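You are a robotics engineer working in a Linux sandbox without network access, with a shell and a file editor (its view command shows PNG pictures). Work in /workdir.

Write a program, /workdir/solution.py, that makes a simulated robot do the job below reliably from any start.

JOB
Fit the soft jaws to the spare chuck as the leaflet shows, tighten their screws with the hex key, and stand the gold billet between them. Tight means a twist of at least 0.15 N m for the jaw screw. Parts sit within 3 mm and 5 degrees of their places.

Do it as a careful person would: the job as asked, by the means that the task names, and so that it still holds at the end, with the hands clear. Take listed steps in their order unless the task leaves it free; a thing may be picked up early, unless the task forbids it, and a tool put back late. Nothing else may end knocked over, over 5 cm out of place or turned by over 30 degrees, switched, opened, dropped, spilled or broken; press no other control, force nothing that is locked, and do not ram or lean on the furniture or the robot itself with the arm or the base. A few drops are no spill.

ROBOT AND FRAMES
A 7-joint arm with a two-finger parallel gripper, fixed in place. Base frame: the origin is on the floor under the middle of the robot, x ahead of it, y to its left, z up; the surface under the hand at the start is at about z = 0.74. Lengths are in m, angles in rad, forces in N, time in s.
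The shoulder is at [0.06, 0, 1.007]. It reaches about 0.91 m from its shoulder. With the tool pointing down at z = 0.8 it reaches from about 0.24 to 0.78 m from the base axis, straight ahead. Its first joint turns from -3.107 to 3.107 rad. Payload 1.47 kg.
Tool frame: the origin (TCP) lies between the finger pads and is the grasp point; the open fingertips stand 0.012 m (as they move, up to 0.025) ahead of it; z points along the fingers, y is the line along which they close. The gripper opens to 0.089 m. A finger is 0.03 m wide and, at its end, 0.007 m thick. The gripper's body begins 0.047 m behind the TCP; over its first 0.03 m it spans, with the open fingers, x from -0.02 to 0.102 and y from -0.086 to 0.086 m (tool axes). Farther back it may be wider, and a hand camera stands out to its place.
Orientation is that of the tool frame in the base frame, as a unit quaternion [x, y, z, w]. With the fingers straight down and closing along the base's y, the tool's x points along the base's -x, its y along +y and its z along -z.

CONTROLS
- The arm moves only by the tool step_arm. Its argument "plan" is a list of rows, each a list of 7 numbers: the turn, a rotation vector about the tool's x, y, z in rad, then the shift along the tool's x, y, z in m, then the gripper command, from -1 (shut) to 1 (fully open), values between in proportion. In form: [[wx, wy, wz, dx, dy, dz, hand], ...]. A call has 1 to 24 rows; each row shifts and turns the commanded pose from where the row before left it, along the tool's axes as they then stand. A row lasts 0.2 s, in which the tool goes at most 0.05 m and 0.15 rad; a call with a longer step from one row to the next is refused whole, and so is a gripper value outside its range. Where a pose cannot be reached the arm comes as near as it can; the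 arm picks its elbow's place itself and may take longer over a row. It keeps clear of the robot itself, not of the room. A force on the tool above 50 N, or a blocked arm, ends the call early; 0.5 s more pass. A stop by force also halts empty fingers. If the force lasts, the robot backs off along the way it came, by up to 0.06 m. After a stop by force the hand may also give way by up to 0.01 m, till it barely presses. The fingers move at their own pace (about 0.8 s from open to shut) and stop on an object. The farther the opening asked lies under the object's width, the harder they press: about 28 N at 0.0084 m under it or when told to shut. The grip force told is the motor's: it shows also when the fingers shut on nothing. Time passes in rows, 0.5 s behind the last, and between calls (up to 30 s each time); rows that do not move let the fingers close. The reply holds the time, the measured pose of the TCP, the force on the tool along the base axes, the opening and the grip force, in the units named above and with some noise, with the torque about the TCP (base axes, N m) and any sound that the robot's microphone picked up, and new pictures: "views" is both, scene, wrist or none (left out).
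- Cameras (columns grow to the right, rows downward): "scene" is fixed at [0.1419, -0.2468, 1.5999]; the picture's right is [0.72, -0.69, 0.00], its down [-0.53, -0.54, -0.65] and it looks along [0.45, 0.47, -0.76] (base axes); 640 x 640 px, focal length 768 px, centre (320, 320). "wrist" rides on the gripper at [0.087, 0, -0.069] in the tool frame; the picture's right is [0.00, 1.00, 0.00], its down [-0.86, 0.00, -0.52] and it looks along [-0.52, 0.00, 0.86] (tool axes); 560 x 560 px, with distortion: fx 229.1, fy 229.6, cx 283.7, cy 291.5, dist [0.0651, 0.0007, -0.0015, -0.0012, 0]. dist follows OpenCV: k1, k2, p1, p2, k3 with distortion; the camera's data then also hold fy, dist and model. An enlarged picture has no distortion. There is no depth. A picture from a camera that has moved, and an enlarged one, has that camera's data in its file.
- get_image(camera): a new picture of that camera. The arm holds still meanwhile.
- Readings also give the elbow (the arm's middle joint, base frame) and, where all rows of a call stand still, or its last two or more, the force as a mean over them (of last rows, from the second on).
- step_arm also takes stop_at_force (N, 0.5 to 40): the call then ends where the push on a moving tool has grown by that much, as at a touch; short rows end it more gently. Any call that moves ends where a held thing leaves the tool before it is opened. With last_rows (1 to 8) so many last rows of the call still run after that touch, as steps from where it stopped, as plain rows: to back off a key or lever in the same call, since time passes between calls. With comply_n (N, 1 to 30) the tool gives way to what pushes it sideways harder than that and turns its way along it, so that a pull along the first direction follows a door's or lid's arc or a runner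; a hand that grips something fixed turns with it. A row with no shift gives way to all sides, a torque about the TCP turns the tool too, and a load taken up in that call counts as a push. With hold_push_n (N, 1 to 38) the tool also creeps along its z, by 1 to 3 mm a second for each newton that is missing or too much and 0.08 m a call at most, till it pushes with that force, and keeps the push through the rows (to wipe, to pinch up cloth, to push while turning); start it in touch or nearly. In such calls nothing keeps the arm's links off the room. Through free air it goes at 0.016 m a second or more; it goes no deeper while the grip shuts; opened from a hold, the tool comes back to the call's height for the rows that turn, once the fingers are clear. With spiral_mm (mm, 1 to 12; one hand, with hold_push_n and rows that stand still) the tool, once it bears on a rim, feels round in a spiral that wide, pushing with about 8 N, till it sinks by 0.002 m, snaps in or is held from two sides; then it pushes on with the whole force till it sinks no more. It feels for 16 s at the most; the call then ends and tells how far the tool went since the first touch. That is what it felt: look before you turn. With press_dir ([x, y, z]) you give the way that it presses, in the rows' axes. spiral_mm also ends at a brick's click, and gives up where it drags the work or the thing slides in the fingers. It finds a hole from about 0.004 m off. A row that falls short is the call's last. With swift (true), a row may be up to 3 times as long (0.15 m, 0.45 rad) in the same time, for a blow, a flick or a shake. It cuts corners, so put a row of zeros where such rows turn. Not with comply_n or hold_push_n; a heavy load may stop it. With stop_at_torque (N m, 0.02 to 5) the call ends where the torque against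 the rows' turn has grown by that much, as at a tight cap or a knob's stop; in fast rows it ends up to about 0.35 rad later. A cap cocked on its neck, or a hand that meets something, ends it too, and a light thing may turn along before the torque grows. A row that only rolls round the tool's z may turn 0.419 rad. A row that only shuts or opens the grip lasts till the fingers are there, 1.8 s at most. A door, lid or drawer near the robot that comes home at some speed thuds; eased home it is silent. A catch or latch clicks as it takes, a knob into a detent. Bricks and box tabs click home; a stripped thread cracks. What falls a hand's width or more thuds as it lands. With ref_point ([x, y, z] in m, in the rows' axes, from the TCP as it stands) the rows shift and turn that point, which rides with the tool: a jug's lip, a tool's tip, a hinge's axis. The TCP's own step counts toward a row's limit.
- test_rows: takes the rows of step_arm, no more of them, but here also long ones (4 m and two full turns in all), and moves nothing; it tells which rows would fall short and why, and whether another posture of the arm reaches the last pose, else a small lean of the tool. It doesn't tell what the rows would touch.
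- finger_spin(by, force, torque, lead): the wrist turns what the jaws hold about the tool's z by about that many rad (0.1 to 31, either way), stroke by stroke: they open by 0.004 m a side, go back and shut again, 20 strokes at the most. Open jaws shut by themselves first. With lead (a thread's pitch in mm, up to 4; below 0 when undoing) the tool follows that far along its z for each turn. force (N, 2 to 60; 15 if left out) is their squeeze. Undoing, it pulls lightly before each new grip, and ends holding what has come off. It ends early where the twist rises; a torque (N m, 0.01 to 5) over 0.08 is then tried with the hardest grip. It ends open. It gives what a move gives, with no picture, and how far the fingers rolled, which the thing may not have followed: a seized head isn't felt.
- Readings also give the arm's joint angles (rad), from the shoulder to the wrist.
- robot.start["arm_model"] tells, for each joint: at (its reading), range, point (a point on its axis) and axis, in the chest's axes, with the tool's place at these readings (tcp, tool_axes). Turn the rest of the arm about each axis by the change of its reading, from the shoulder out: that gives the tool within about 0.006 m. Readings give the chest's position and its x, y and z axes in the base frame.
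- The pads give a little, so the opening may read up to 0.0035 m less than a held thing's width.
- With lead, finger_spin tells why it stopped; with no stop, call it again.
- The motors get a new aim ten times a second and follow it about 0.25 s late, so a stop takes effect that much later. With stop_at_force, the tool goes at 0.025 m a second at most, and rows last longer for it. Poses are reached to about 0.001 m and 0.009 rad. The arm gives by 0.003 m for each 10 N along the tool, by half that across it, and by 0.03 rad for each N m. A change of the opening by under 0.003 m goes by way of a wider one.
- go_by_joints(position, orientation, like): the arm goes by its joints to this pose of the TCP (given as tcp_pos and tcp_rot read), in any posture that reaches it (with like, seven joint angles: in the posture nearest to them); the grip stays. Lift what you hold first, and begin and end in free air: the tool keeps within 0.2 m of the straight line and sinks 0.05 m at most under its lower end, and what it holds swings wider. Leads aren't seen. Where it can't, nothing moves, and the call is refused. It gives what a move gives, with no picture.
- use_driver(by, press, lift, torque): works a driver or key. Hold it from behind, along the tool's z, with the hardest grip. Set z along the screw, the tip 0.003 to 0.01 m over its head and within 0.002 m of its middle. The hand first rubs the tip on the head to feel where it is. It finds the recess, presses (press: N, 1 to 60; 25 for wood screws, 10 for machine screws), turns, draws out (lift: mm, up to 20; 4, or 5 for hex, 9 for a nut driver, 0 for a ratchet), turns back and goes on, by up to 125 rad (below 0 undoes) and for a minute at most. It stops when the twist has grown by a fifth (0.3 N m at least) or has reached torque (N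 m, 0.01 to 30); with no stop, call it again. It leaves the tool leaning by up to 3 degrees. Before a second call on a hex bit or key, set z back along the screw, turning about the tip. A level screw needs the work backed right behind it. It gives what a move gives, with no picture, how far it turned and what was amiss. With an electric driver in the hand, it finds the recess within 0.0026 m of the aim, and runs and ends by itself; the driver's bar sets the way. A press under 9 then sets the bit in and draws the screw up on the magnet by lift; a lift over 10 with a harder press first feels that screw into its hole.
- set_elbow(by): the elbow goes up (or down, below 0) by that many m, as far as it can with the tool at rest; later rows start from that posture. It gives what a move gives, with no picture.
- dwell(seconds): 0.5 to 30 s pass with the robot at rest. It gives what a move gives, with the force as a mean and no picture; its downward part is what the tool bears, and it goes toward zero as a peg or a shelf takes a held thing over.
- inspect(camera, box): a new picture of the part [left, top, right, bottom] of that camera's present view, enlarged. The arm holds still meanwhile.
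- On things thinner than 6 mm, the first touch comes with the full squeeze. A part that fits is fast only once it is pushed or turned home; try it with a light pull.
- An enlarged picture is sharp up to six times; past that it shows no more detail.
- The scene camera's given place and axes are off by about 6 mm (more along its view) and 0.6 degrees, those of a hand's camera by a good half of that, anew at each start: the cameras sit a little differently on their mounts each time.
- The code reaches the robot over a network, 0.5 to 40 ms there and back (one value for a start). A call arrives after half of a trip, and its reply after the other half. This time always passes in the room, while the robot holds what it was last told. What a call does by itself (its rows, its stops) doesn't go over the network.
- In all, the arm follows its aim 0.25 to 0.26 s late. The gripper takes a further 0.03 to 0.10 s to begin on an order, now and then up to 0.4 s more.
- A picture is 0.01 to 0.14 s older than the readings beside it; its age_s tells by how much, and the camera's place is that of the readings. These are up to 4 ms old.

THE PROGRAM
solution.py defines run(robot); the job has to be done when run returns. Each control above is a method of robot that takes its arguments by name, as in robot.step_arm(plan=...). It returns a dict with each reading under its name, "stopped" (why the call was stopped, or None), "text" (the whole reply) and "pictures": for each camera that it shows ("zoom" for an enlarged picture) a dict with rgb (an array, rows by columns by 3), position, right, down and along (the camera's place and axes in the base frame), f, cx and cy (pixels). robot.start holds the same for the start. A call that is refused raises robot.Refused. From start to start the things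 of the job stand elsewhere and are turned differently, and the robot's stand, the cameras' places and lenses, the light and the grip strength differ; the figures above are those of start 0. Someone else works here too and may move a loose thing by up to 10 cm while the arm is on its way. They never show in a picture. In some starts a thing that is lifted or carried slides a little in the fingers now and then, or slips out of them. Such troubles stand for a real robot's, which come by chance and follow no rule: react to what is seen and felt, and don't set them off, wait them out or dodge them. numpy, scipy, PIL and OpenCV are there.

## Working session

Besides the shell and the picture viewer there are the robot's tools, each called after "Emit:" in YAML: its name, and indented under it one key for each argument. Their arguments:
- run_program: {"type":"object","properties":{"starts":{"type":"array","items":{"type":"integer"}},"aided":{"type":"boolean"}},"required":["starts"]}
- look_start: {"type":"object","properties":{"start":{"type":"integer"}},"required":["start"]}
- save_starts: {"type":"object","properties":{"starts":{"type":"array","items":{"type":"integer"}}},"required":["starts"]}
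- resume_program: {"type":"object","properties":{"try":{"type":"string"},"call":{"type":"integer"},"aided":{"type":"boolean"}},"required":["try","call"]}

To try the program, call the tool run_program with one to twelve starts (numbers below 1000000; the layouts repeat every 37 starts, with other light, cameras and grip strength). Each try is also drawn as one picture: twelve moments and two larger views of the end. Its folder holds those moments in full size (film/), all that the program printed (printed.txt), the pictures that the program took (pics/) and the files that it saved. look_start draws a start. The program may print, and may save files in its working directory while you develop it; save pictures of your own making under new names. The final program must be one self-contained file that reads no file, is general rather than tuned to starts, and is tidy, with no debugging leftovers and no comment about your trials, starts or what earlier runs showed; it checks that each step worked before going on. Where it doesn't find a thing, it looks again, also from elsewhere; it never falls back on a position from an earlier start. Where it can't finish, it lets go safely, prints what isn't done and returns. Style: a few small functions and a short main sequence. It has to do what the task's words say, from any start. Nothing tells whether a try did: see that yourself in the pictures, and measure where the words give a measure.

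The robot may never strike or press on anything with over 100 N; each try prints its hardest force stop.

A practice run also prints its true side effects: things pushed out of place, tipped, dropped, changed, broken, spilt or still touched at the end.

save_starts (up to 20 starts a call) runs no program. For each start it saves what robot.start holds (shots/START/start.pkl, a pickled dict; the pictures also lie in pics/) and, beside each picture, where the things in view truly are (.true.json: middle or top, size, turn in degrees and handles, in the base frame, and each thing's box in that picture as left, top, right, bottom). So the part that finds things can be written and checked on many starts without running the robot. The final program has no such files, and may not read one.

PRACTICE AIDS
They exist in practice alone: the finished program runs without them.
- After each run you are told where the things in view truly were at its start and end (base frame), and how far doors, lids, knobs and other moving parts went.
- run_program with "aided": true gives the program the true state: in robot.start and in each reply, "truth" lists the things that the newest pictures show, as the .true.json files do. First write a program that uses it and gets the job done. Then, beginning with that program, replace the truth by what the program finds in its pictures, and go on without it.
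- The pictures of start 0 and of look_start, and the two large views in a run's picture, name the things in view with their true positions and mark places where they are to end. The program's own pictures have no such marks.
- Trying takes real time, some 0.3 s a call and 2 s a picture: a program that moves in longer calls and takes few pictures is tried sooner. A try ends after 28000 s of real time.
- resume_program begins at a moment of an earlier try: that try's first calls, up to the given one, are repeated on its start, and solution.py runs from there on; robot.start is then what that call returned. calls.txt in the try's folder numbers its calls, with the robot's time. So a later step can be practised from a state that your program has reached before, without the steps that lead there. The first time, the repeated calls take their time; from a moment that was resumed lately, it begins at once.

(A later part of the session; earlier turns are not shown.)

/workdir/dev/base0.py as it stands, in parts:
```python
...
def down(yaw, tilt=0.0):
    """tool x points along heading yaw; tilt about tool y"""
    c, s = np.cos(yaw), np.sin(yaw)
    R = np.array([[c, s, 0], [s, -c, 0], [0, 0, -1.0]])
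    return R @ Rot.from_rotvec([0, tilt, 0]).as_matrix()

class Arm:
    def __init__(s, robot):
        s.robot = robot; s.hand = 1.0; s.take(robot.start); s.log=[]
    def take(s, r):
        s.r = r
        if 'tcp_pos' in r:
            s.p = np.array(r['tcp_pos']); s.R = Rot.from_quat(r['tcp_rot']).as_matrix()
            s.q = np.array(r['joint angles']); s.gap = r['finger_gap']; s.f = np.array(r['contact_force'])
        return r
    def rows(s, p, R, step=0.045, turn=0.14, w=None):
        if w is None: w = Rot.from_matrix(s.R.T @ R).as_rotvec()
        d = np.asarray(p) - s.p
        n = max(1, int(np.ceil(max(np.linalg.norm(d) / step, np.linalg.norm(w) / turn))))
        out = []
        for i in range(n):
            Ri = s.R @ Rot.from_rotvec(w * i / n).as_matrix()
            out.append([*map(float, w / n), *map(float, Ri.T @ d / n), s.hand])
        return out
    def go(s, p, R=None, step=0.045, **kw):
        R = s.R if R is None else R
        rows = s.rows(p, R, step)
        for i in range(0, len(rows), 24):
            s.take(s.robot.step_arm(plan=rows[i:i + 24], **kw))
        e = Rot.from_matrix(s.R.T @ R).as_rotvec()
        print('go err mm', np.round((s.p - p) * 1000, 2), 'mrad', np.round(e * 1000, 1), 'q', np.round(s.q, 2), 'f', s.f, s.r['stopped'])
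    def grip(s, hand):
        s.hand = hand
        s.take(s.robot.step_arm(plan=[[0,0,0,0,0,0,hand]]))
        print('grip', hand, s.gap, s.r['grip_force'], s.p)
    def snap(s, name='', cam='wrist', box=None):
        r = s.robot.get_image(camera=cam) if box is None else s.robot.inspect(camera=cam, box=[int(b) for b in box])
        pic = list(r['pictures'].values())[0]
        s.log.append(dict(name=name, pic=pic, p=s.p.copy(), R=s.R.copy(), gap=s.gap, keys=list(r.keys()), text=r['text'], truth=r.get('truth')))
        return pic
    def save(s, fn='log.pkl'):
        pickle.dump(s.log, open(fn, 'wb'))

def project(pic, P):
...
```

```bash
cd /workdir; ls runs/005_start0 runs/005_start0/pics; head -12 runs/005_start0/calls.txt | cut -c1-300; head -8 runs/005_start0/printed.txt; python3 -c "
import cv2,glob,numpy as np,pickle
L=pickle.load(open('runs/005_start0/log.pkl','rb'))
for l in L: print(l['name'],l['pic']['rgb'].shape,l['pic']['f'],l['pic']['age_s'])
ims=[cv2.resize(l['pic']['rgb'],(560,560)) for l in L if l['name'] in('v0','z0','v3','z3')]
cv2.imwrite('tmp/a.png',np.vstack([np.hstack(ims[0:2]),np.hstack(ims[2:4])])[...,::-1])
"
```

```text
runs/005_start0:
calls.txt
film
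film.png
log.pkl
pics
printed.txt
solution.py

runs/005_start0/pics:
000_scene.json
000_scene.png
000_wrist.json
000_wrist.png
001_wrist.json
001_wrist.png
007_wrist.json
007_wrist.png
008_zoom.json
008_zoom.png
014_wrist.json
014_wrist.png
015_zoom.json
015_zoom.png
021_wrist.json
021_wrist.png
022_zoom.json
022_zoom.png
028_wrist.json
028_wrist.png
029_zoom.json
029_zoom.png
035_wrist.json
035_wrist.png
036_zoom.json
036_zoom.png
037_scene.json
037_scene.png
1 0.1 s get_image
2 0.8 s step_arm
3 3.7 s step_arm
4 5.6 s step_arm
5 7.1 s step_arm
6 7.1 s get_image
7 7.2 s inspect
8 8.3 s step_arm
9 9.8 s step_arm
10 10.6 s step_arm
11 12.1 s step_arm
12 12.1 s get_image
go err mm [ 0.2 -0.2  0. ] mrad [0. 0. 0.] q [ 0.85  0.07  0.01  1.53  0.    1.54 -2.28] f [ 0.5 -0.2  0.4] None
go err mm [-1.6 -0.9  0.4] mrad [0.9 3.9 0.7] q [ 0.45  0.47 -0.21  1.33  0.1   1.35 -2.43] f [ 0.   0.7 -0.5] None
go err mm [ 1.2 -0.7 -0.8] mrad [-0.5 -1.9 -1.3] q [ 0.48  0.54 -0.23  1.52  0.13  1.1  -2.45] f [-0.2  1.1  0.7] None
go err mm [-0.2  0.8 -0.8] mrad [-0.5 -1.9 -1.3] q [ 0.48  0.53 -0.23  1.52  0.13  1.1  -2.45] f [ 0.5  0.1 -0.6] None
2.20 times; it has an f, cx and cy of its own ['stopped', 'text', '2.20 times; it has an f, cx and cy of its own', 'truth', 'pictures']
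go err mm [2.  0.3 0.1] mrad [0. 0. 0.] q [ 0.45  0.49 -0.22  1.3   0.1   1.37 -2.43] f [ 0.2 -0.4 -0.7] None
go err mm [-0.64  0.36 -0.3 ] mrad [-0.5 -1.9 -1.3] q [ 0.39  0.62 -0.21  1.1   0.12  1.44 -2.47] f [-0.3 -0.2 -0.4] None
go err mm [-1.24 -0.14  1.9 ] mrad [2.4 1.5 1.2] q [ 0.42  0.61 -0.24  1.23  0.14  1.32 -2.49] f [0.  0.1 1. ] None
start (560, 560, 3) 229.1 0.098
v0 (560, 560, 3) 229.1 0.093
z0 (560, 560, 3) 503.7 0.11
v1 (560, 560, 3) 229.1 0.094
z1 (560, 560, 3) 504.5 0.111
v2 (560, 560, 3) 229.1 0.094
z2 (560, 560, 3) 503.5 0.1
v3 (560, 560, 3) 229.1 0.105
z3 (560, 560, 3) 504.3 0.122
v4 (560, 560, 3) 229.1 0.097
z4 (560, 560, 3) 503.7 0.114
scene (640, 640, 3) 767.9 0.116
```

View /workdir/tmp/a.png

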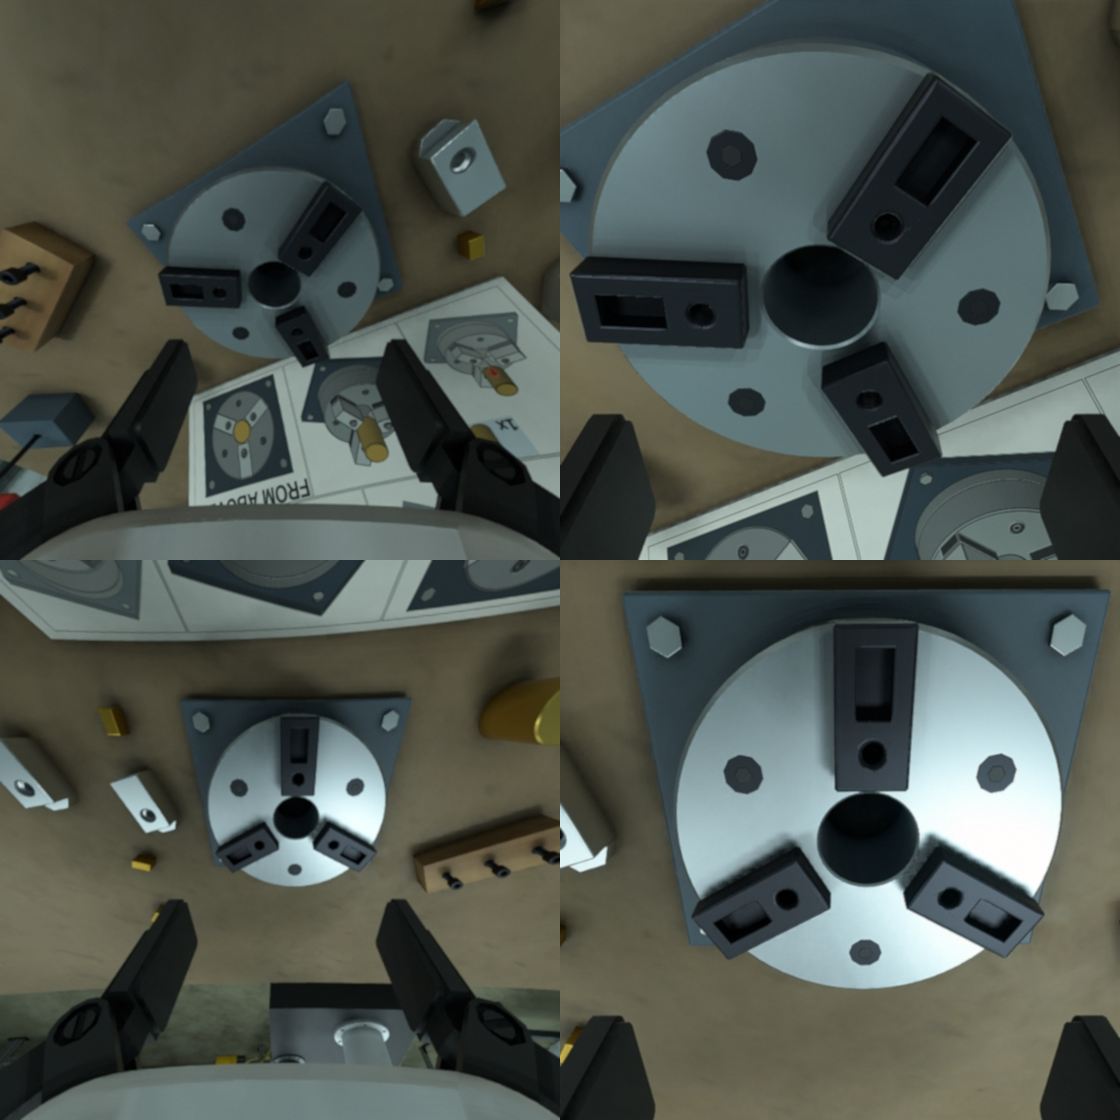

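```bash
cd /workdir/dev; cat > exp.py <<'EOF'
def run(robot):
    a = Arm(robot)
    cp, cR = a.p.copy(), a.R.copy()
    def show(tag):
        e = Rot.from_matrix(cR.T @ a.R).as_rotvec()
        print(tag, 't', a.r['t'], 'err', np.round((a.p - cp) * 1000, 1), np.round(e * 1000, 0), np.round(a.q, 3))
    def go(p, R, **kw):
        nonlocal cp, cR
        mp, mR = a.p, a.R
        a.p, a.R = cp, cR
        rows = a.rows(p, R)
        a.take(robot.step_arm(plan=rows, **kw))
        cp, cR = np.array(p, float), R
        show('go')
    def still(n=2):
        a.take(robot.step_arm(plan=[[0,0,0,0,0,0,a.hand]]*n)); show('still')
    def dwell():
        a.take(robot.dwell(seconds=1)); show('dwell')
    go([0.6, 0.18, 1.0], down(2.5)); dwell(); dwell(); still(); still()
    go([0.6, 0.18, 0.9], down(2.5)); dwell(); still()
    for d in [[0.001,0,0]]*3+[[-0.001,0,0]]*3+[[0,0.001,0]]*3+[[0,-0.001,0]]*3+[[0,0,0.001]]*3+[[0,0,-0.001]]*3+[[0.0003,0,0]]*5+[[0,-0.0003,0]]*5:
        go(cp + d, cR)
    dwell()
    go([0.6, 0.18, 0.95], down(1.0)); dwell()
    go([0.5, 0.28, 0.95], down(0.0)); dwell()
    go([0.6, 0.18, 0.9], down(2.5)); dwell()
    for h in (0.5, 0, -0.5, -0.7, -1, 1):
        a.grip(h); a.snap(f'g{h}')
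    print(a.r['text'])
    print(robot.test_rows(plan=[[0,0,0,-0.4,0,0,1],[0,0,3,0,0,0,1]]))
    a.save()
EOF
cat base0.py exp.py > ../solution.py
```

```text
(no output)
```

Emit:
run_program:
  starts: [0]

```text
start 0: the program ran to its end; ended at 56 s after 56 calls; force stops 0; side effects: none; picture: runs/006_start0/film.png
truly, at the start (base frame, m): brass drive key middle [0.555, 0.365, 0.749], turned -109.0 degrees; soft jaw middle [0.635, 0.329, 0.755], turned 17.0 degrees; brass drive key middle [0.461, 0.37, 0.749], turned -32.0 degrees; soft jaw middle [0.806, 0.417, 0.755], turned -2.0 degrees; brass drive key middle [0.713, 0.339, 0.749], turned -1.0 degrees; soft jaw middle [0.661, 0.432, 0.755], turned 13.0 degrees; anodized setting billet middle [0.716, -0.028, 0.77], turned -66.0 degrees; jaw screw middle [0.545, -0.023, 0.767], turned -67.0 degrees; jaw screw middle [0.564, -0.065, 0.767], turned -67.0 degrees; jaw screw middle [0.582, -0.107, 0.767], turned -67.0 degrees
truly, at the end (base frame, m): brass drive key middle [0.555, 0.365, 0.749], turned -109.0 degrees; soft jaw middle [0.635, 0.329, 0.755], turned 17.0 degrees; brass drive key middle [0.713, 0.339, 0.749], turned -1.0 degrees; anodized setting billet middle [0.716, -0.028, 0.77], turned -66.0 degrees; jaw screw middle [0.545, -0.023, 0.767], turned -67.0 degrees; jaw screw middle [0.564, -0.065, 0.767], turned -67.0 degrees; jaw screw middle [0.582, -0.107, 0.767], turned -67.0 degrees; leaflet middle [0.87, 0.16, 0.873], turned -88.0 degrees; screw rack middle [0.564, -0.065, 0.754], turned -67.0 degrees; key holder middle [0.713, -0.227, 0.76], turned -117.0 degrees
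 1.035 -2.253]
go t 29.0 err [ 1.2 -0.1  0.7] [ 0.  0. -1.] [ 0.529  0.407 -0.243  1.714  0.112  1.035 -2.253]
go t 29.7 err [ 0.9 -0.1  0.7] [ 0.  0. -1.] [ 0.529  0.407 -0.243  1.714  0.112  1.035 -2.253]
go t 30.5 err [ 0.6 -0.1  0.7] [ 0.  0. -1.] [ 0.529  0.407 -0.243  1.714  0.112  1.035 -2.253]
go t 31.2 err [ 0.7  0.  -0.5] [ 0.  0. -1.] [ 0.529  0.408 -0.243  1.716  0.112  1.033 -2.253]
go t 32.0 err [ 0.7  0.4 -0.4] [ 0.  0. -1.] [ 0.529  0.407 -0.243  1.716  0.112  1.033 -2.253]
go t 32.7 err [0.6 1.  0.7] [ 0.  0. -1.] [ 0.527  0.407 -0.243  1.714  0.11   1.035 -2.253]
go t 33.4 err [0.6 1.3 0.6] [ 0.  0. -1.] [ 0.529  0.407 -0.243  1.714  0.11   1.035 -2.253]
go t 34.2 err [-0.3  0.4  0.7] [ 0.  0. -1.] [ 0.527  0.403 -0.243  1.719  0.11   1.033 -2.253]
dwell t 35.7 err [-0.3  0.5  0.7] [ 0.  0. -1.] [ 0.527  0.403 -0.243  1.717  0.11   1.033 -2.253]
go t 38.4 err [ 0.6  0.  -1.6] [-4.  3. -3.] [ 0.723  0.382 -0.478  1.644  0.187  1.157 -0.805]
dwell t 40.0 err [ 0.6 -0.2 -1.7] [-4.  3. -6.] [ 0.721  0.382 -0.476  1.644  0.187  1.157 -0.808]
go t 42.1 err [-1.9  0.1 -1. ] [-2.  4.  2.] [ 1.04   0.204 -0.506  1.871  0.108  1.091  0.494]
dwell t 43.6 err [-1.6  0.1 -1.1] [-2.  2. -2.] [ 1.038  0.206 -0.506  1.869  0.11   1.093  0.489]
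go t 47.8 err [ 1.1 -1.4 -1. ] [ 4.  5. -1.] [ 0.555  0.41  -0.276  1.716  0.127  1.038 -2.267]
dwell t 49.3 err [ 0.9 -0.9 -0.9] [3. 3. 1.] [ 0.557  0.41  -0.278  1.716  0.127  1.038 -2.262]
grip 0.5 0.0667 0.0 [0.6009 0.1791 0.8991]
grip 0 0.0447 0.0 [0.6009 0.1791 0.8991]
grip -0.5 0.022 0.0 [0.6009 0.1791 0.8991]
grip -0.7 0.0127 0.1 [0.6009 0.1791 0.8991]
grip -1 0.0 22.6 [0.6009 0.1791 0.8991]
grip 1 0.0889 0.2 [0.6009 0.179  0.899 ]
t: 55.9
tcp_pos: [0.6009, 0.179, 0.899]
tcp_rot: [0.316, 0.949, -0.001, -0.002]
contact_force: [-1.0, 0.2, 0.7]
mean force: [0.05, -0.13, -0.01]
moment: [-0.01, -0.03, 0.0]
finger_gap: 0.0889
grip_force: 0.2
joint angles: [0.557, 0.41, -0.278, 1.716, 0.127, 1.038, -2.262]
elbow: [0.2048, 0.0717, 1.2563]
joints allow a turn about the tool's z of: [5.76, -0.873]
chest position: [-0.0001, -0.0, 1.007]
chest axes: [[1.0, 0.0, 0.0], [0.0, 1.0, 0.0], [0.0, 0.0, 1.0]]
{'stopped': None, 'text': 'would fall short: row 1, 2 (row 1: the arm is stretched; short by 0.193 m and 0.0 rad; no clear posture reaches the last pose from here)', 'would fall short': 'row 1, 2 (row 1: the arm is stretched; short by 0.193 m and 0.0 rad; no clear posture reaches the last pose from here)', 'pictures': {}}
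```

```bash
cd /workdir; cat runs/006_start0/printed.txt | cut -c1-600
```

```text
go t 2.7 err [-0.1  3.2 -2.7] [ 0.  0. -1.] [ 0.511  0.333 -0.225  1.534  0.075  1.283 -2.224]
dwell t 4.2 err [-0.2  3.2 -2.8] [ 0.  0. -1.] [ 0.511  0.333 -0.225  1.534  0.077  1.283 -2.224]
dwell t 5.8 err [-0.2  3.2 -2.8] [ 0.  0. -1.] [ 0.511  0.333 -0.225  1.534  0.077  1.283 -2.224]
still t 7.5 err [ 0.5  2.5 -4.1] [ 0.  0. -1.] [ 0.511  0.335 -0.225  1.534  0.077  1.281 -2.225]
still t 8.4 err [ 0.4  2.5 -3.9] [ 0.  0. -1.] [ 0.511  0.335 -0.225  1.534  0.077  1.281 -2.225]
go t 10.3 err [-0.7  0.1 -1.5] [ 0.  0. -1.] [ 0.536  0.4   -0.248  1.73   0.112  1.026 -2.251]
dwell t 11.8 err [-0.6  0.1 -1.4] [ 0.  0. -1.] [ 0.534  0.4   -0.248  1.728  0.112  1.026 -2.251]
still t 12.8 err [-0.6  0.1 -1.4] [ 0.  0. -1.] [ 0.534  0.4   -0.248  1.728  0.112  1.026 -2.251]
go t 13.5 err [-0.5  0.2 -1.8] [ 0.  0. -1.] [ 0.532  0.405 -0.246  1.723  0.112  1.028 -2.253]
go t 14.2 err [-1.4  0.2 -1.7] [ 0.  0. -1.] [ 0.532  0.405 -0.246  1.723  0.112  1.028 -2.253]
go t 15.0 err [-0.9  0.1 -0.5] [ 0.  0. -1.] [ 0.531  0.408 -0.246  1.714  0.113  1.033 -2.255]
go t 15.7 err [ 0.1  0.1 -0.5] [ 0.  0. -1.] [ 0.532  0.408 -0.246  1.714  0.113  1.033 -2.255]
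go t 17.2 err [-0.5 -0.1 -0.5] [ 0.  0. -1.] [ 0.532  0.403 -0.246  1.721  0.112  1.03  -2.253]
go t 17.9 err [ 0.5  0.  -0.5] [ 0.  0. -1.] [ 0.532  0.403 -0.246  1.721  0.112  1.03  -2.253]
go t 18.7 err [-0.2 -0.1 -0.5] [ 0.  0. -1.] [ 0.534  0.401 -0.246  1.724  0.112  1.03  -2.251]
go t 19.4 err [ 0.6 -0.4 -0.6] [ 0.  0. -1.] [ 0.534  0.405 -0.244  1.719  0.112  1.031 -2.25 ]
go t 20.2 err [ 0.3  0.4 -0.6] [ 0.  0. -1.] [ 0.536  0.407 -0.244  1.717  0.112  1.031 -2.248]
go t 20.9 err [ 0.4 -0.3 -0.6] [ 0.  0. -1.] [ 0.534  0.405 -0.244  1.719  0.112  1.031 -2.25 ]
go t 21.6 err [ 0.5 -0.7 -0.6] [ 0.  0. -1.] [ 0.532  0.403 -0.244  1.721  0.112  1.03  -2.251]
go t 22.4 err [ 0.4  0.4 -0.6] [ 0.  0. -1.] [ 0.532  0.403 -0.244  1.721  0.112  1.03  -2.251]
go t 23.1 err [ 1.3 -0.6 -0.6] [ 0.  0. -1.] [ 0.531  0.403 -0.244  1.717  0.112  1.033 -2.253]
go t 23.8 err [ 1.9  0.3 -0.6] [ 0.  0. -1.] [ 0.531  0.407 -0.244  1.712  0.112  1.037 -2.253]
go t 24.6 err [ 0.5  0.3 -0.7] [ 0.  0. -1.] [ 0.532  0.4   -0.244  1.717  0.11   1.037 -2.251]
go t 25.3 err [0.6 0.2 0.1] [ 0.  0. -1.] [ 0.531  0.4   -0.244  1.717  0.11   1.037 -2.251]
go t 26.1 err [ 0.1 -0.5 -0.1] [ 0.  0. -1.] [ 0.531  0.4   -0.244  1.723  0.11   1.033 -2.251]
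go t 26.8 err [ 0.1 -0.5  1. ] [ 0.  0. -1.] [ 0.531  0.4   -0.244  1.723  0.11   1.033 -2.253]
go t 27.5 err [0.9 0.3 0.5] [ 0.  0. -1.] [ 0.531  0.405 -0.243  1.716  0.11   1.035 -2.251]
go t 28.3 err [ 1.6 -0.3  0.7] [ 0.  0. -1.] [ 0.529  0.407 -0.243  1.714  0.112  1.035 -2.253]
go t 29.0 err [ 1.2 -0.1  0.7] [ 0.  0. -1.] [ 0.529  0.407 -0.243  1.714  0.112  1.035 -2.253]
go t 29.7 err [ 0.9 -0.1  0.7] [ 0.  0. -1.] [ 0.529  0.407 -0.243  1.714  0.112  1.035 -2.253]
go t 30.5 err [ 0.6 -0.1  0.7] [ 0.  0. -1.] [ 0.529  0.407 -0.243  1.714  0.112  1.035 -2.253]
go t 31.2 err [ 0.7  0.  -0.5] [ 0.  0. -1.] [ 0.529  0.408 -0.243  1.716  0.112  1.033 -2.253]
go t 32.0 err [ 0.7  0.4 -0.4] [ 0.  0. -1.] [ 0.529  0.407 -0.243  1.716  0.112  1.033 -2.253]
go t 32.7 err [0.6 1.  0.7] [ 0.  0. -1.] [ 0.527  0.407 -0.243  1.714  0.11   1.035 -2.253]
go t 33.4 err [0.6 1.3 0.6] [ 0.  0. -1.] [ 0.529  0.407 -0.243  1.714  0.11   1.035 -2.253]
go t 34.2 err [-0.3  0.4  0.7] [ 0.  0. -1.] [ 0.527  0.403 -0.243  1.719  0.11   1.033 -2.253]
dwell t 35.7 err [-0.3  0.5  0.7] [ 0.  0. -1.] [ 0.527  0.403 -0.243  1.717  0.11   1.033 -2.253]
go t 38.4 err [ 0.6  0.  -1.6] [-4.  3. -3.] [ 0.723  0.382 -0.478  1.644  0.187  1.157 -0.805]
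dwell t 40.0 err [ 0.6 -0.2 -1.7] [-4.  3. -6.] [ 0.721  0.382 -0.476  1.644  0.187  1.157 -0.808]
go t 42.1 err [-1.9  0.1 -1. ] [-2.  4.  2.] [ 1.04   0.204 -0.506  1.871  0.108  1.091  0.494]
dwell t 43.6 err [-1.6  0.1 -1.1] [-2.  2. -2.] [ 1.038  0.206 -0.506  1.869  0.11   1.093  0.489]
go t 47.8 err [ 1.1 -1.4 -1. ] [ 4.  5. -1.] [ 0.555  0.41  -0.276  1.716  0.127  1.038 -2.267]
dwell t 49.3 err [ 0.9 -0.9 -0.9] [3. 3. 1.] [ 0.557  0.41  -0.278  1.716  0.127  1.038 -2.262]
grip 0.5 0.0667 0.0 [0.6009 0.1791 0.8991]
grip 0 0.0447 0.0 [0.6009 0.1791 0.8991]
grip -0.5 0.022 0.0 [0.6009 0.1791 0.8991]
grip -0.7 0.0127 0.1 [0.6009 0.1791 0.8991]
grip -1 0.0 22.6 [0.6009 0.1791 0.8991]
grip 1 0.0889 0.2 [0.6009 0.179  0.899 ]
t: 55.9
tcp_pos: [0.6009, 0.179, 0.899]
tcp_rot: [0.316, 0.949, -0.001, -0.002]
contact_force: [-1.0, 0.2, 0.7]
mean force: [0.05, -0.13, -0.01]
moment: [-0.01, -0.03, 0.0]
finger_gap: 0.0889
grip_force: 0.2
joint angles: [0.557, 0.41, -0.278, 1.716, 0.127, 1.038, -2.262]
elbow: [0.2048, 0.0717, 1.2563]
joints allow a turn about the tool's z of: [5.76, -0.873]
chest position: [-0.0001, -0.0, 1.007]
chest axes: [[1.0, 0.0, 0.0], [0.0, 1.0, 0.0], [0.0, 0.0, 1.0]]
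{'stopped': None, 'text': 'would fall short: row 1, 2 (row 1: the arm is stretched; short by 0.193 m and 0.0 rad; no clear posture reaches the last pose from here)', 'would fall short': 'row 1, 2 (row 1: the arm is stretched; short by 0.193 m and 0.0 rad; no clear posture reaches the last pose from here)', 'pictures': {}}
```

```bash
cd /workdir/dev; python3 - <<'EOF'
import re
s=open('base0.py').read()
s=s.replace("s.robot = robot; s.hand = 1.0; s.take(robot.start); s.log=[]","s.robot = robot; s.hand = 1.0; s.take(robot.start); s.log=[]; s.cp=s.p.copy(); s.cR=s.R.copy()")
s=s.replace("""        if w is None: w = Rot.from_matrix(s.R.T @ R).as_rotvec()
        d = np.asarray(p) - s.p""","""        if w is None: w = Rot.from_matrix(s.cR.T @ R).as_rotvec()
        d = np.asarray(p) - s.cp""").replace("Ri = s.R @ Rot","Ri = s.cR @ Rot")
s=s.replace("        R = s.R if R is None else R\n","        R = s.cR if R is None else R\n")
s=s.replace("        e = Rot.from_matrix(s.R.T @ R).as_rotvec()\n","        s.cp, s.cR = np.array(p, float), R\n        if s.r['stopped']: s.cp, s.cR = s.p.copy(), s.R.copy()\n        e = Rot.from_matrix(s.R.T @ R).as_rotvec()\n")
s=s.replace("    def save(s","""    def zoom(s, name, P, radius, cam='wrist'):
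        base = s.robot.start['pictures'].get(cam) if cam=='scene' else s.campose()
        u, v = project(base, P)[0]
        h = max(radius * base['f'] / ((np.asarray(P) - base['position']) @ base['along']), 40)
        return s.snap(name, cam, [max(0,u - h), max(0,v - h), min(559,u + h), min(559,v + h)])
    def campose(s):
        c = dict(f=229.1, fy=229.6, cx=283.7, cy=291.5, dist=[0.0651, 0.0007, -0.0015, -0.0012, 0])
        c.update(position=s.p + s.R @ [0.087, 0, -0.069], right=s.R @ [0, 1, 0], down=s.R @ [-0.8553, 0, -0.5183], along=s.R @ [-0.5183, 0, 0.8553])
        return c
    def save(s""")
open('base0.py','w').write(s)
EOF
cat > exp.py <<'EOF'
def run(robot):
    a = Arm(robot)
    C = np.array([0.640, 0.180, 0.80])
    a.go([0.55, 0.2, 1.0], down(2.6))
    k = 0
    for yaw, tilt, h, off in [(2.6,0,0.10,0),(2.6,-0.3,0.08,0.03),(2.6,0.3,0.14,0.03),(2.0,0,0.05,0),(1.4,0,0.10,0.0),(0.8,0,0.06,0.0),(0,0,0.12,0.04),(-0.8,0,0.08,0),(-1.6,0,0.10,0),(-2.2,0,0.15,0.03),(-2.2,0,0.05,0.0)]:
        R = down(yaw, tilt)
        a.go(C + [0, 0, h] - down(yaw)[:, 0] * off, R)
        robot.dwell(seconds=0.5)
        a.take(robot.dwell(seconds=0.5))
        a.zoom(f'c{k}', C, 0.085); k += 1
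    for d in [[0.001,0,0]]*2+[[-0.001,0,0]]*3+[[0,0.001,0]]*2+[[0,-0.001,0]]*3+[[0,0,0.001]]*2:
        a.go(a.cp + d)
        a.zoom(f'c{k}', C, 0.085); k += 1
    a.go(C + [0,0,0.1], down(-1.0)); a.go(C + [0,0,0.1], down(1.0))
    for j, yaw in enumerate([2.09, 0.0]):
        M = C + [0.055*np.cos(yaw), 0.055*np.sin(yaw), 0.012]
        a.go(M + [0,0,0.045], down(yaw)); a.zoom(f'm{j}', M, 0.035)
    def look(name, P, yaw, h, rad, off=0):
        a.go([*a.cp[:2], 0.96]); R = down(yaw)
        a.go([P[0], P[1], 0.96], R); a.go(np.array(P) + [0,0,h] - R[:,0]*off, R); a.take(robot.dwell(seconds=0.5))
        a.zoom(name, P, rad)
    look('jaw0', [0.635,0.329,0.76], np.radians(17), 0.06, 0.045)
    look('jaw1', [0.635,0.329,0.76], np.radians(107), 0.06, 0.045)
    look('jaw2', [0.635,0.329,0.76], np.radians(180), 0.06, 0.045)
    look('key0', [0.555,0.365,0.75], np.radians(71), 0.05, 0.025)
    look('screw0', [0.545,-0.023,0.785], np.radians(113), 0.05, 0.025)
    look('billet', [0.716,-0.028,0.78], np.radians(113), 0.08, 0.05)
    look('hex', [0.713,-0.227,0.83], np.radians(113), 0.10, 0.08)
    a.save()
EOF
cat base0.py exp.py > ../solution.py
```

```text
(no output)
```

Emit:
run_program:
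  starts: [0]
  aided: true

```text
start 0: the program ran to its end; ended at 105 s after 110 calls; force stops 0; side effects: none; picture: runs/007_start0/film.png
truly, at the start (base frame, m): brass drive key middle [0.555, 0.365, 0.749], turned -109.0 degrees; soft jaw middle [0.635, 0.329, 0.755], turned 17.0 degrees; brass drive key middle [0.461, 0.37, 0.749], turned -32.0 degrees; soft jaw middle [0.806, 0.417, 0.755], turned -2.0 degrees; brass drive key middle [0.713, 0.339, 0.749], turned -1.0 degrees; soft jaw middle [0.661, 0.432, 0.755], turned 13.0 degrees; anodized setting billet middle [0.716, -0.028, 0.77], turned -66.0 degrees; jaw screw middle [0.545, -0.023, 0.767], turned -67.0 degrees; jaw screw middle [0.564, -0.065, 0.767], turned -67.0 degrees; jaw screw middle [0.582, -0.107, 0.767], turned -67.0 degrees
truly, at the end (base frame, m): brass drive key middle [0.555, 0.365, 0.749], turned -109.0 degrees; soft jaw middle [0.635, 0.329, 0.755], turned 17.0 degrees; brass drive key middle [0.461, 0.37, 0.749], turned -32.0 degrees; soft jaw middle [0.806, 0.417, 0.755], turned -2.0 degrees; brass drive key middle [0.713, 0.339, 0.749], turned -1.0 degrees; soft jaw middle [0.661, 0.432, 0.755], turned 13.0 degrees; anodized setting billet middle [0.716, -0.028, 0.77], turned -66.0 degrees; jaw screw middle [0.582, -0.107, 0.767], turned -67.0 degrees; red-handled hex key middle [0.713, -0.227, 0.804], turned -117.0 degrees; key holder middle [0.713, -0.227, 0.76], turned -117.0 degrees; screw rack middle [0.564, -0.065, 0.754], turned -67.0 degrees; leaflet middle [0.87, 0.16, 0.873], turned -88.0 degrees
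 1.22  0.51  1.21  0.03] f [-0.2 -0.4  0.7] None
go err mm [-2.5 -0.1 -2.2] mrad [2. 4. 0.] q [ 0.62  0.8  -0.64  1.03  0.44  1.44  0.08] f [ 0.3 -0.2 -0.2] None
go err mm [0.7 0.2 0. ] mrad [ 2.   0.3 -1.6] q [ 0.82  0.81 -0.58  0.98  0.41  1.45  0.05] f [ 0.  -0.2  0.4] None
go err mm [-0.4 -0.7  1.5] mrad [-2.3  1.7 -3.6] q [ 0.87  0.9  -0.56  1.25  0.48  1.12 -0.01] f [ 0.5  0.5 -0.4] None
go err mm [ 0.1 -1.5  2.2] mrad [-2.  -0.3 -3.6] q [ 0.81  0.8  -0.56  0.99  0.4   1.44  0.05] f [-0.4 -0.2  0.1] None
go err mm [1.1 0.7 0.2] mrad [1.2 1.6 1.5] q [ 0.71  0.77 -0.35  0.99  0.24  1.42 -1.46] f [-0.4  0.7 -0.4] None
go err mm [ 0.8 -0.4  1.3] mrad [ 1.2  1.6 -0.1] q [ 0.74  0.85 -0.34  1.25  0.28  1.08 -1.49] f [ 0.6 -0.5  0.7] None
go err mm [-2.5  0.7 -1.1] mrad [ 1.2  1.6 -1.3] q [ 0.7   0.74 -0.32  1.02  0.22  1.4  -1.44] f [0.3 0.1 0.3] None
go err mm [ 0.9  0.  -0.2] mrad [0. 4. 4.] q [ 0.58  0.74 -0.12  1.    0.08  1.4  -2.66] f [ 0.   0.2 -0.8] None
go err mm [ 2.4 -0.7  0.2] mrad [0. 4. 2.] q [ 0.6   0.83 -0.12  1.26  0.1   1.06 -2.68] f [-0.2  0.  -1.2] None
go err mm [2.6 2.  1. ] mrad [2. 6. 2.] q [ 0.57  0.75 -0.1   0.98  0.07  1.41 -2.65] f [ 0.5 -0.6 -0.2] None
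go err mm [-0.6  1.   0.6] mrad [ 1.2 -1.6  0.6] q [ 0.96  0.55 -0.45  1.36  0.24  1.28 -0.74] f [0.9 1.3 0.4] None
go err mm [-2.5  0.9  2. ] mrad [-0.5 -2.8  0.6] q [ 0.96  0.71 -0.4   1.58  0.33  0.92 -0.79] f [ 0.2  0.1 -0.9] None
go err mm [ 0.7  0.  -1.8] mrad [ 2.3 -3.3  0.6] q [ 0.97  0.55 -0.46  1.37  0.25  1.27 -0.74] f [-0.2  0.1 -0.1] None
go err mm [-0.1  2.9 -1.9] mrad [-2.2 -3.3  4.5] q [ 0.54  0.08 -0.6   1.99  0.05  1.09 -2.06] f [ 0.3  0.8 -0.6] None
go err mm [-1.4  1.3 -0.9] mrad [-4.4  0.5  1.7] q [ 0.56  0.29 -0.62  2.15  0.24  0.77 -2.19] f [ 0.1  0.1 -0.3] None
go err mm [-1.2  0.9 -1.3] mrad [-2.8 -0.6  1.7] q [ 0.59  0.07 -0.65  2.    0.05  1.09 -2.06] f [-0.3  0.1  0.1] None
go err mm [ 0.8 -0.7  0.4] mrad [-3.9 -2.2  1.7] q [ 0.26  0.78 -0.56  1.03  0.38  1.43 -2.19] f [1.4 0.6 0. ] None
go err mm [0.7 0.5 0.7] mrad [-4.4  0.5  4.5] q [ 0.31  0.83 -0.56  1.24  0.44  1.19 -2.24] f [ 1.  -0.4 -0.2] None
go err mm [ 0.6  0.8 -0.6] mrad [-2.8 -0.6  2.8] q [ 0.26  0.77 -0.56  1.04  0.38  1.42 -2.19] f [ 0.1 -0.3  0. ] None
go err mm [-1.6  0.9 -2.8] mrad [-2.8 -0.6  2.8] q [-0.17  1.01 -0.54  0.6   0.44  1.6  -2.43] f [-0.3  0.4 -0.7] None
go err mm [-1.4  2.3 -2.2] mrad [-5.5 -1.1  2.8] q [-0.12  0.97 -0.54  0.77  0.44  1.49 -2.46] f [ 0.3 -0.6 -0.4] None
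```

```bash
cd /workdir; cat > dev/sheet.py <<'EOF'
import cv2,numpy as np,pickle,sys
def sheet(ims, fn, cols=3, size=560, labels=None, gain=1.0):
    ims=[cv2.resize(np.ascontiguousarray(i),(size,size),interpolation=cv2.INTER_AREA if i.shape[0]>size else cv2.INTER_CUBIC) for i in ims]
    if gain!=1: ims=[(255*(i/255.)**(1/gain)).astype(np.uint8) for i in ims]
    if labels:
        for i,l in zip(ims,labels): cv2.putText(i,str(l),(5,16),cv2.FONT_HERSHEY_SIMPLEX,0.5,(255,255,0),1)
    while len(ims)%cols: ims.append(ims[0]*0)
    cv2.imwrite(fn,np.vstack([np.hstack(ims[i:i+cols]) for i in range(0,len(ims),cols)])[...,::-1])
if __name__=='__main__':
    L=pickle.load(open(sys.argv[1],'rb'))
    names=sys.argv[2].split(',')
    S=[l for l in L if l['name'] in names or names==['all']]
    sheet([l['pic']['rgb'] for l in S],'/workdir/tmp/a.png',int(sys.argv[3]) if len(sys.argv)>3 else 3,int(sys.argv[4]) if len(sys.argv)>4 else 560,[l['name'] for l in S],1.4)
EOF
python3 dev/sheet.py runs/007_start0/log.pkl m0,m1,jaw0,jaw1,jaw2,key0,screw0,billet,hex
```

```text
(no output)
```

View /workdir/tmp/a.png

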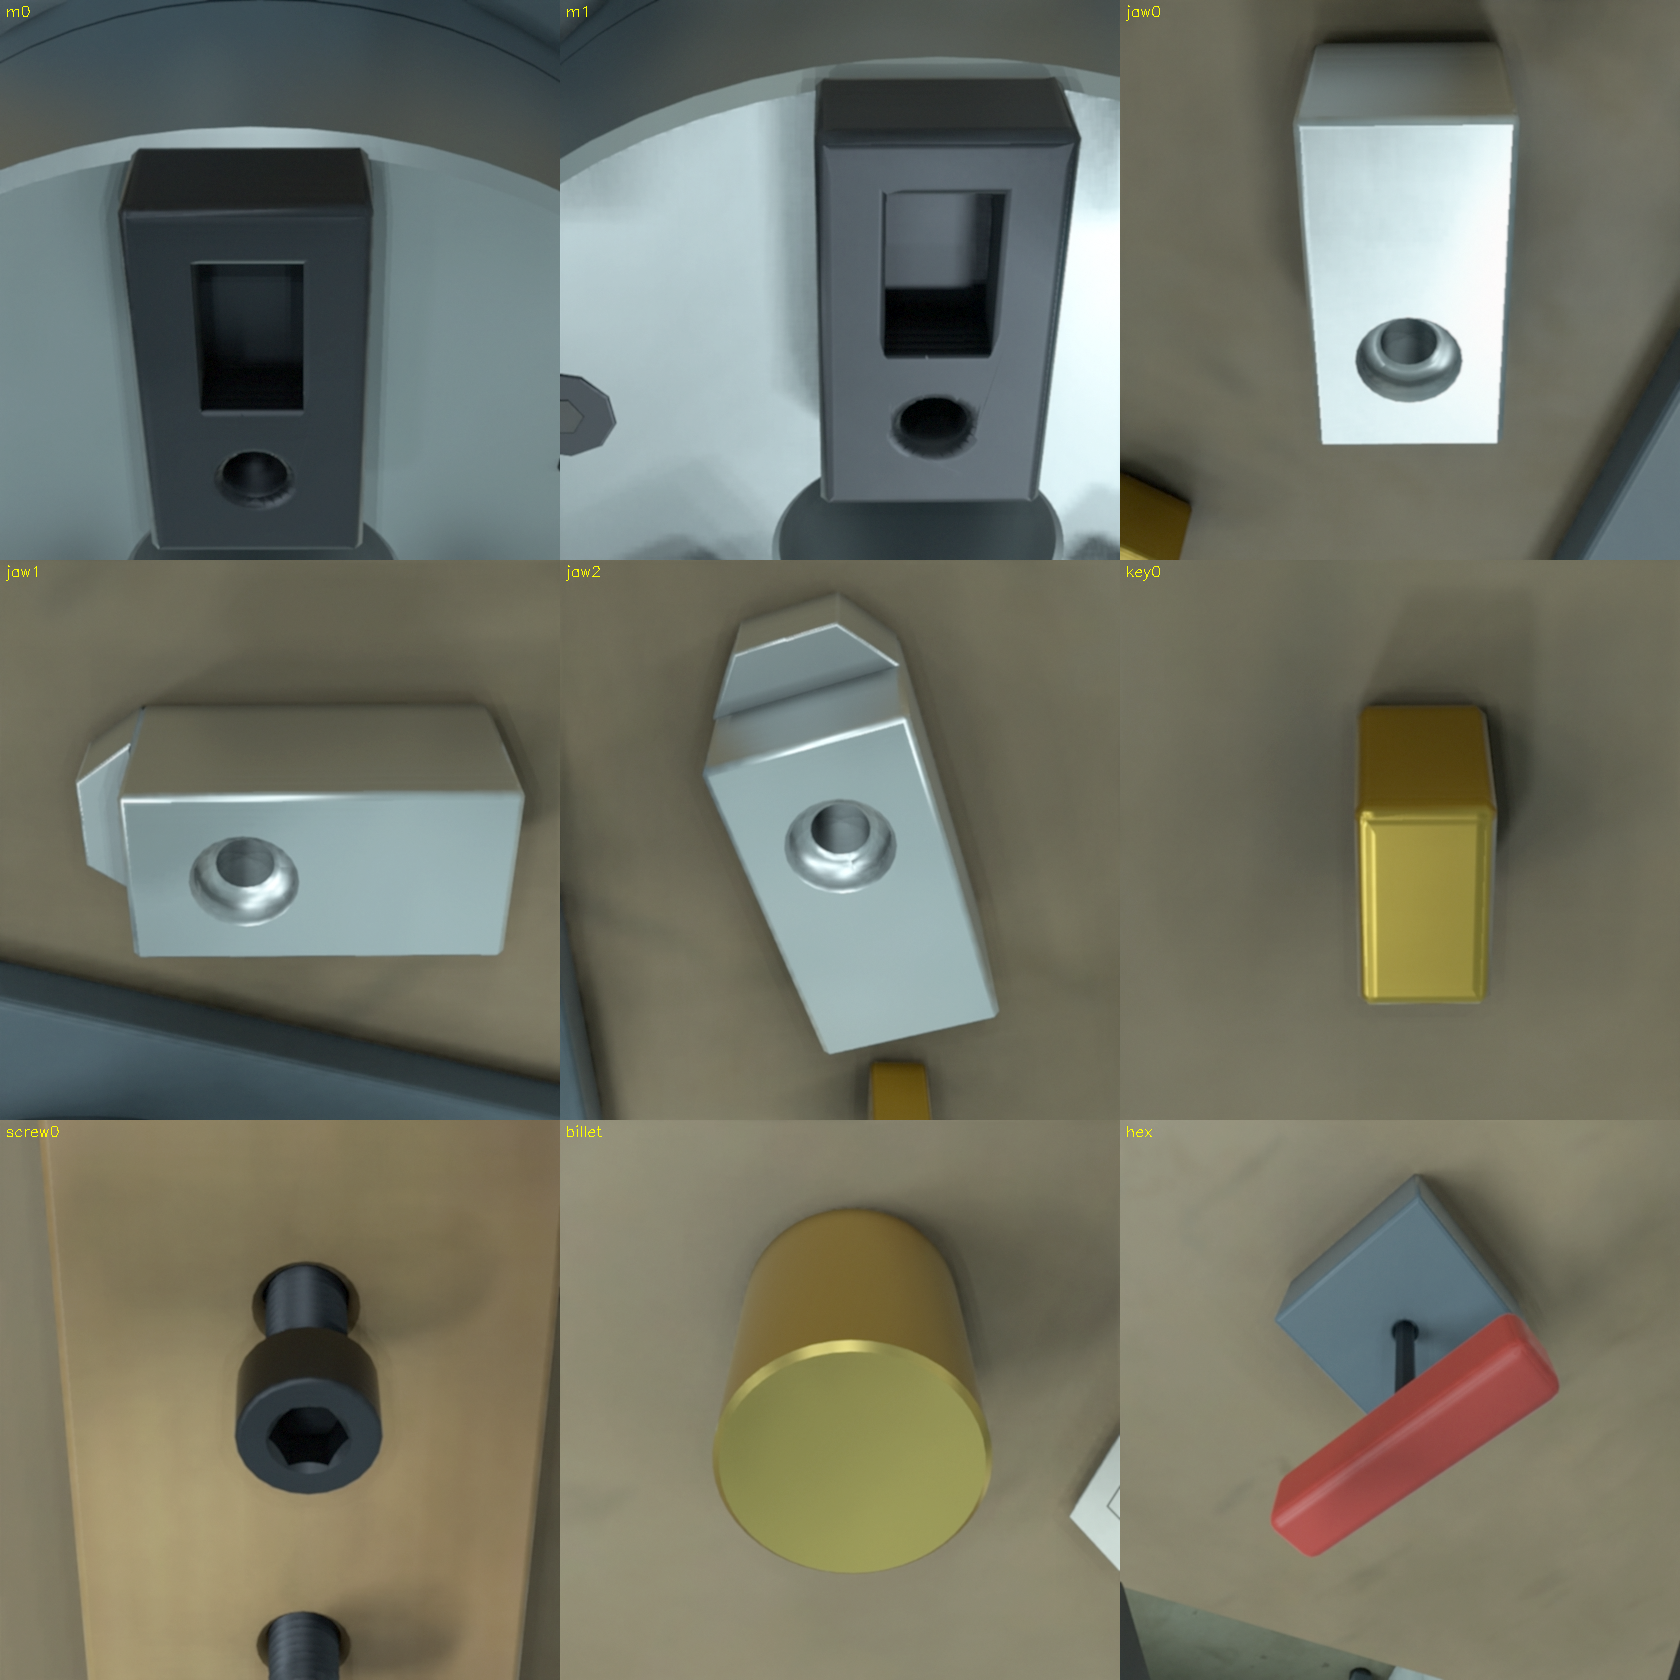

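```bash
cd /workdir/dev; cat > ba0.py <<'EOF'
from base0 import *
from scipy.optimize import least_squares
L=pickle.load(open('../runs/007_start0/log.pkl','rb'))
L=[l for l in L if l['name'][0]=='c']
def ortho(pic,c,z,half,res):
    n=int(2*half/res); g=(np.arange(n)-(n-1)/2)*res
    X,Y=np.meshgrid(c[0]+g,c[1]+g)
    uv=project(pic,np.stack([X.ravel(),Y.ravel(),np.full(X.size,z)],1)).reshape(n,n,2).astype(np.float32)
    return cv2.remap(pic['rgb'],uv[...,0]-0.5,uv[...,1]-0.5,cv2.INTER_LINEAR),X,Y
obs=[];ims=[]
for i,l in enumerate(L):
    pic=l['pic']; z=0.80
    im,X,Y=ortho(pic,[0.64,0.18],z,0.09,0.0002)
    ims.append(im)
    g=im.astype(float).mean(2)
    for k,ang in enumerate(np.radians([60,180,300])):
        c=np.array([0.64,0.18])+0.055*np.array([np.cos(ang),np.sin(ang)])
        for rad in (0.018,0.011,0.011):
            m=np.hypot(X-c[0],Y-c[1])<rad
            lo,hi=np.percentile(g[m],[8,80])
            b=((g<(lo+hi)/2)&m).astype(np.uint8)
            n,lab,st,ce=cv2.connectedComponentsWithStats(b)
            j=1+np.argmax(st[1:,4]); mm=lab==j
            from scipy.ndimage import binary_fill_holes
            mm=binary_fill_holes(mm)
            c=np.array([X[mm].mean(),Y[mm].mean()])
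        d=2*np.sqrt(mm.sum()/np.pi)*0.2
        if i<11: print(i,k,np.round(c*1000,1),round(d,2))
        if 12<d<15.5: obs.append((i,k,project(pic,[*c,z])[0]))
from sheet import sheet
sheet(ims[:12],'../tmp/a.png',4,400)
# mount nominal
for l in L[:6]:
    pic=l['pic']; Rc=np.stack([pic['right'],pic['down'],pic['along']],1)
    print(np.round(l['R'].T@(pic['position']-l['p']),4), np.round((l['R'].T@Rc).ravel(),4),pic['f'])
def corr(pic,x):
    Rc=np.stack([pic['right'],pic['down'],pic['along']],1)
    p=dict(pic); p['position']=pic['position']+Rc@x[:3]; Rc=Rc@Rot.from_rotvec(x[3:6]).as_matrix()
    p['right'],p['down'],p['along']=Rc.T
    return p
def res(x,extra=False):
    out=[]
    for i,k,uv in obs:
        p=corr(L[i]['pic'],x); P=x[6+3*k:9+3*k]
        if extra: p['f']=p['f']*(1+x[15])
        out.append((project(p,P)[0]-uv)/p['f']*np.linalg.norm(P-p['position'])*1000)
    return np.concatenate(out)
x0=np.r_[np.zeros(6),np.concatenate([[0.64+0.055*np.cos(a),0.18+0.055*np.sin(a),0.8] for a in np.radians([60,180,300])]),0]
for extra in (False,True):
    r=least_squares(res,x0,args=(extra,),loss='soft_l1',f_scale=0.2)
    print(np.round(r.x[:6]*1000,2),np.round(r.x[6:15].reshape(3,3)*1000,2),r.x[15]); print('rms',np.sqrt(np.mean(r.fun**2)))
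    if not extra:
      for (i,k,uv),e in zip(obs,res(r.x).reshape(-1,2)): print(i,k,np.round(e,2),end=' | ')
EOF
python3 ba0.py
```

```text
0 0 [674.9 221.4] 16.19
0 1 [582.9 168.1] 16.22
0 2 [675.1 115. ] 16.16
1 0 [675.3 223. ] 16.53
1 1 [581.5 168.5] 16.62
1 2 [675.6 114.4] 16.44
2 0 [672.4 222.4] 15.91
2 1 [581.9 170. ] 15.91
2 2 [672.6 117.8] 15.9
3 0 [675.1 218.6] 16.58
3 1 [581.2 164.2] 16.54
3 2 [683.3 146.3] 19.32
4 0 [671.5 218.4] 16.18
4 1 [579.7 165.2] 16.18
4 2 [678.3 149.3] 18.73
5 0 [668.7 218.1] 16.28
5 1 [603.1 194.1] 9.37
5 2 [675.6 151.9] 8.92
6 0 [669.2 220.6] 16.05
6 1 [577.8 167.7] 16.05
6 2 [669.4 115. ] 16.11
7 0 [666.5 225. ] 16.26
7 1 [573.9 171.4] 16.26
7 2 [666.6 118.2] 16.31
8 0 [668.9 226.6] 16.11
8 1 [577.1 173.4] 16.19
8 2 [669.1 120.5] 16.16
9 0 [669.7 224.1] 15.87
9 1 [579.1 171.5] 15.94
9 2 [669.9 119.3] 15.93
10 0 [673.2 229.3] 16.52
10 1 [579.4 174.8] 16.53
10 2 [673.5 120.7] 16.59
[ 0.0864 -0.0009 -0.069 ] [-3.000e-04 -8.555e-01 -5.179e-01  1.000e+00 -7.000e-04  7.000e-04
 -8.000e-04 -5.178e-01  8.555e-01] 628.2
[ 0.0869 -0.0003 -0.0693] [ 4.0000e-04 -8.5490e-01 -5.1880e-01  1.0001e+00 -2.0000e-04  1.1000e-03
 -1.1000e-03 -5.1880e-01  8.5490e-01] 452.8
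[ 0.0869 -0.0004 -0.0692] [-1.200e-03 -8.545e-01 -5.195e-01  1.000e+00 -1.300e-03 -1.000e-04
 -6.000e-04 -5.194e-01  8.545e-01] 778.4
[ 0.0862 -0.0003 -0.0689] [-7.000e-04 -8.558e-01 -5.174e-01  1.000e+00 -8.000e-04 -0.000e+00
 -5.000e-04 -5.174e-01  8.557e-01] 496.3
[ 0.0864 -0.     -0.0692] [-1.000e-04 -8.558e-01 -5.173e-01  1.000e+00 -8.000e-04  1.100e-03
 -1.300e-03 -5.173e-01  8.559e-01] 634.3
[ 0.0865  0.0003 -0.0689] [-2.000e-04 -8.555e-01 -5.178e-01  1.000e+00 -7.000e-04  7.000e-04
 -9.000e-04 -5.177e-01  8.556e-01] 518.8Traceback (most recent call last):
  File "/workdir/dev/ba0.py", line 50, in <module>
    r=least_squares(res,x0,args=(extra,),loss='soft_l1',f_scale=0.2)
    return func(*args, **kwargs)
    vector_fun = VectorFunction(
        fun_wrapped,
    ...<6 lines>...
        workers=workers
    )
    self._update_fun()
    ~~~~~~~~~~~~~~~~^^
    self.f = self.fun_wrapped(xp_copy(self.x))
             ~~~~~~~~~~~~~~~~^^^^^^^^^^^^^^^^^
    return np.atleast_1d(self.fun(x))
                         ~~~~~~~~^^^
    return self.f(x, *self.args, **self.kwargs)
           ~~~~~~^^^^^^^^^^^^^^^^^^^^^^^^^^^^^^
  File "/workdir/dev/ba0.py", line 47, in res
    return np.concatenate(out)
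           ~~~~~~~~~~~~~~^^^^^
ValueError: need at least one array to concatenate
```

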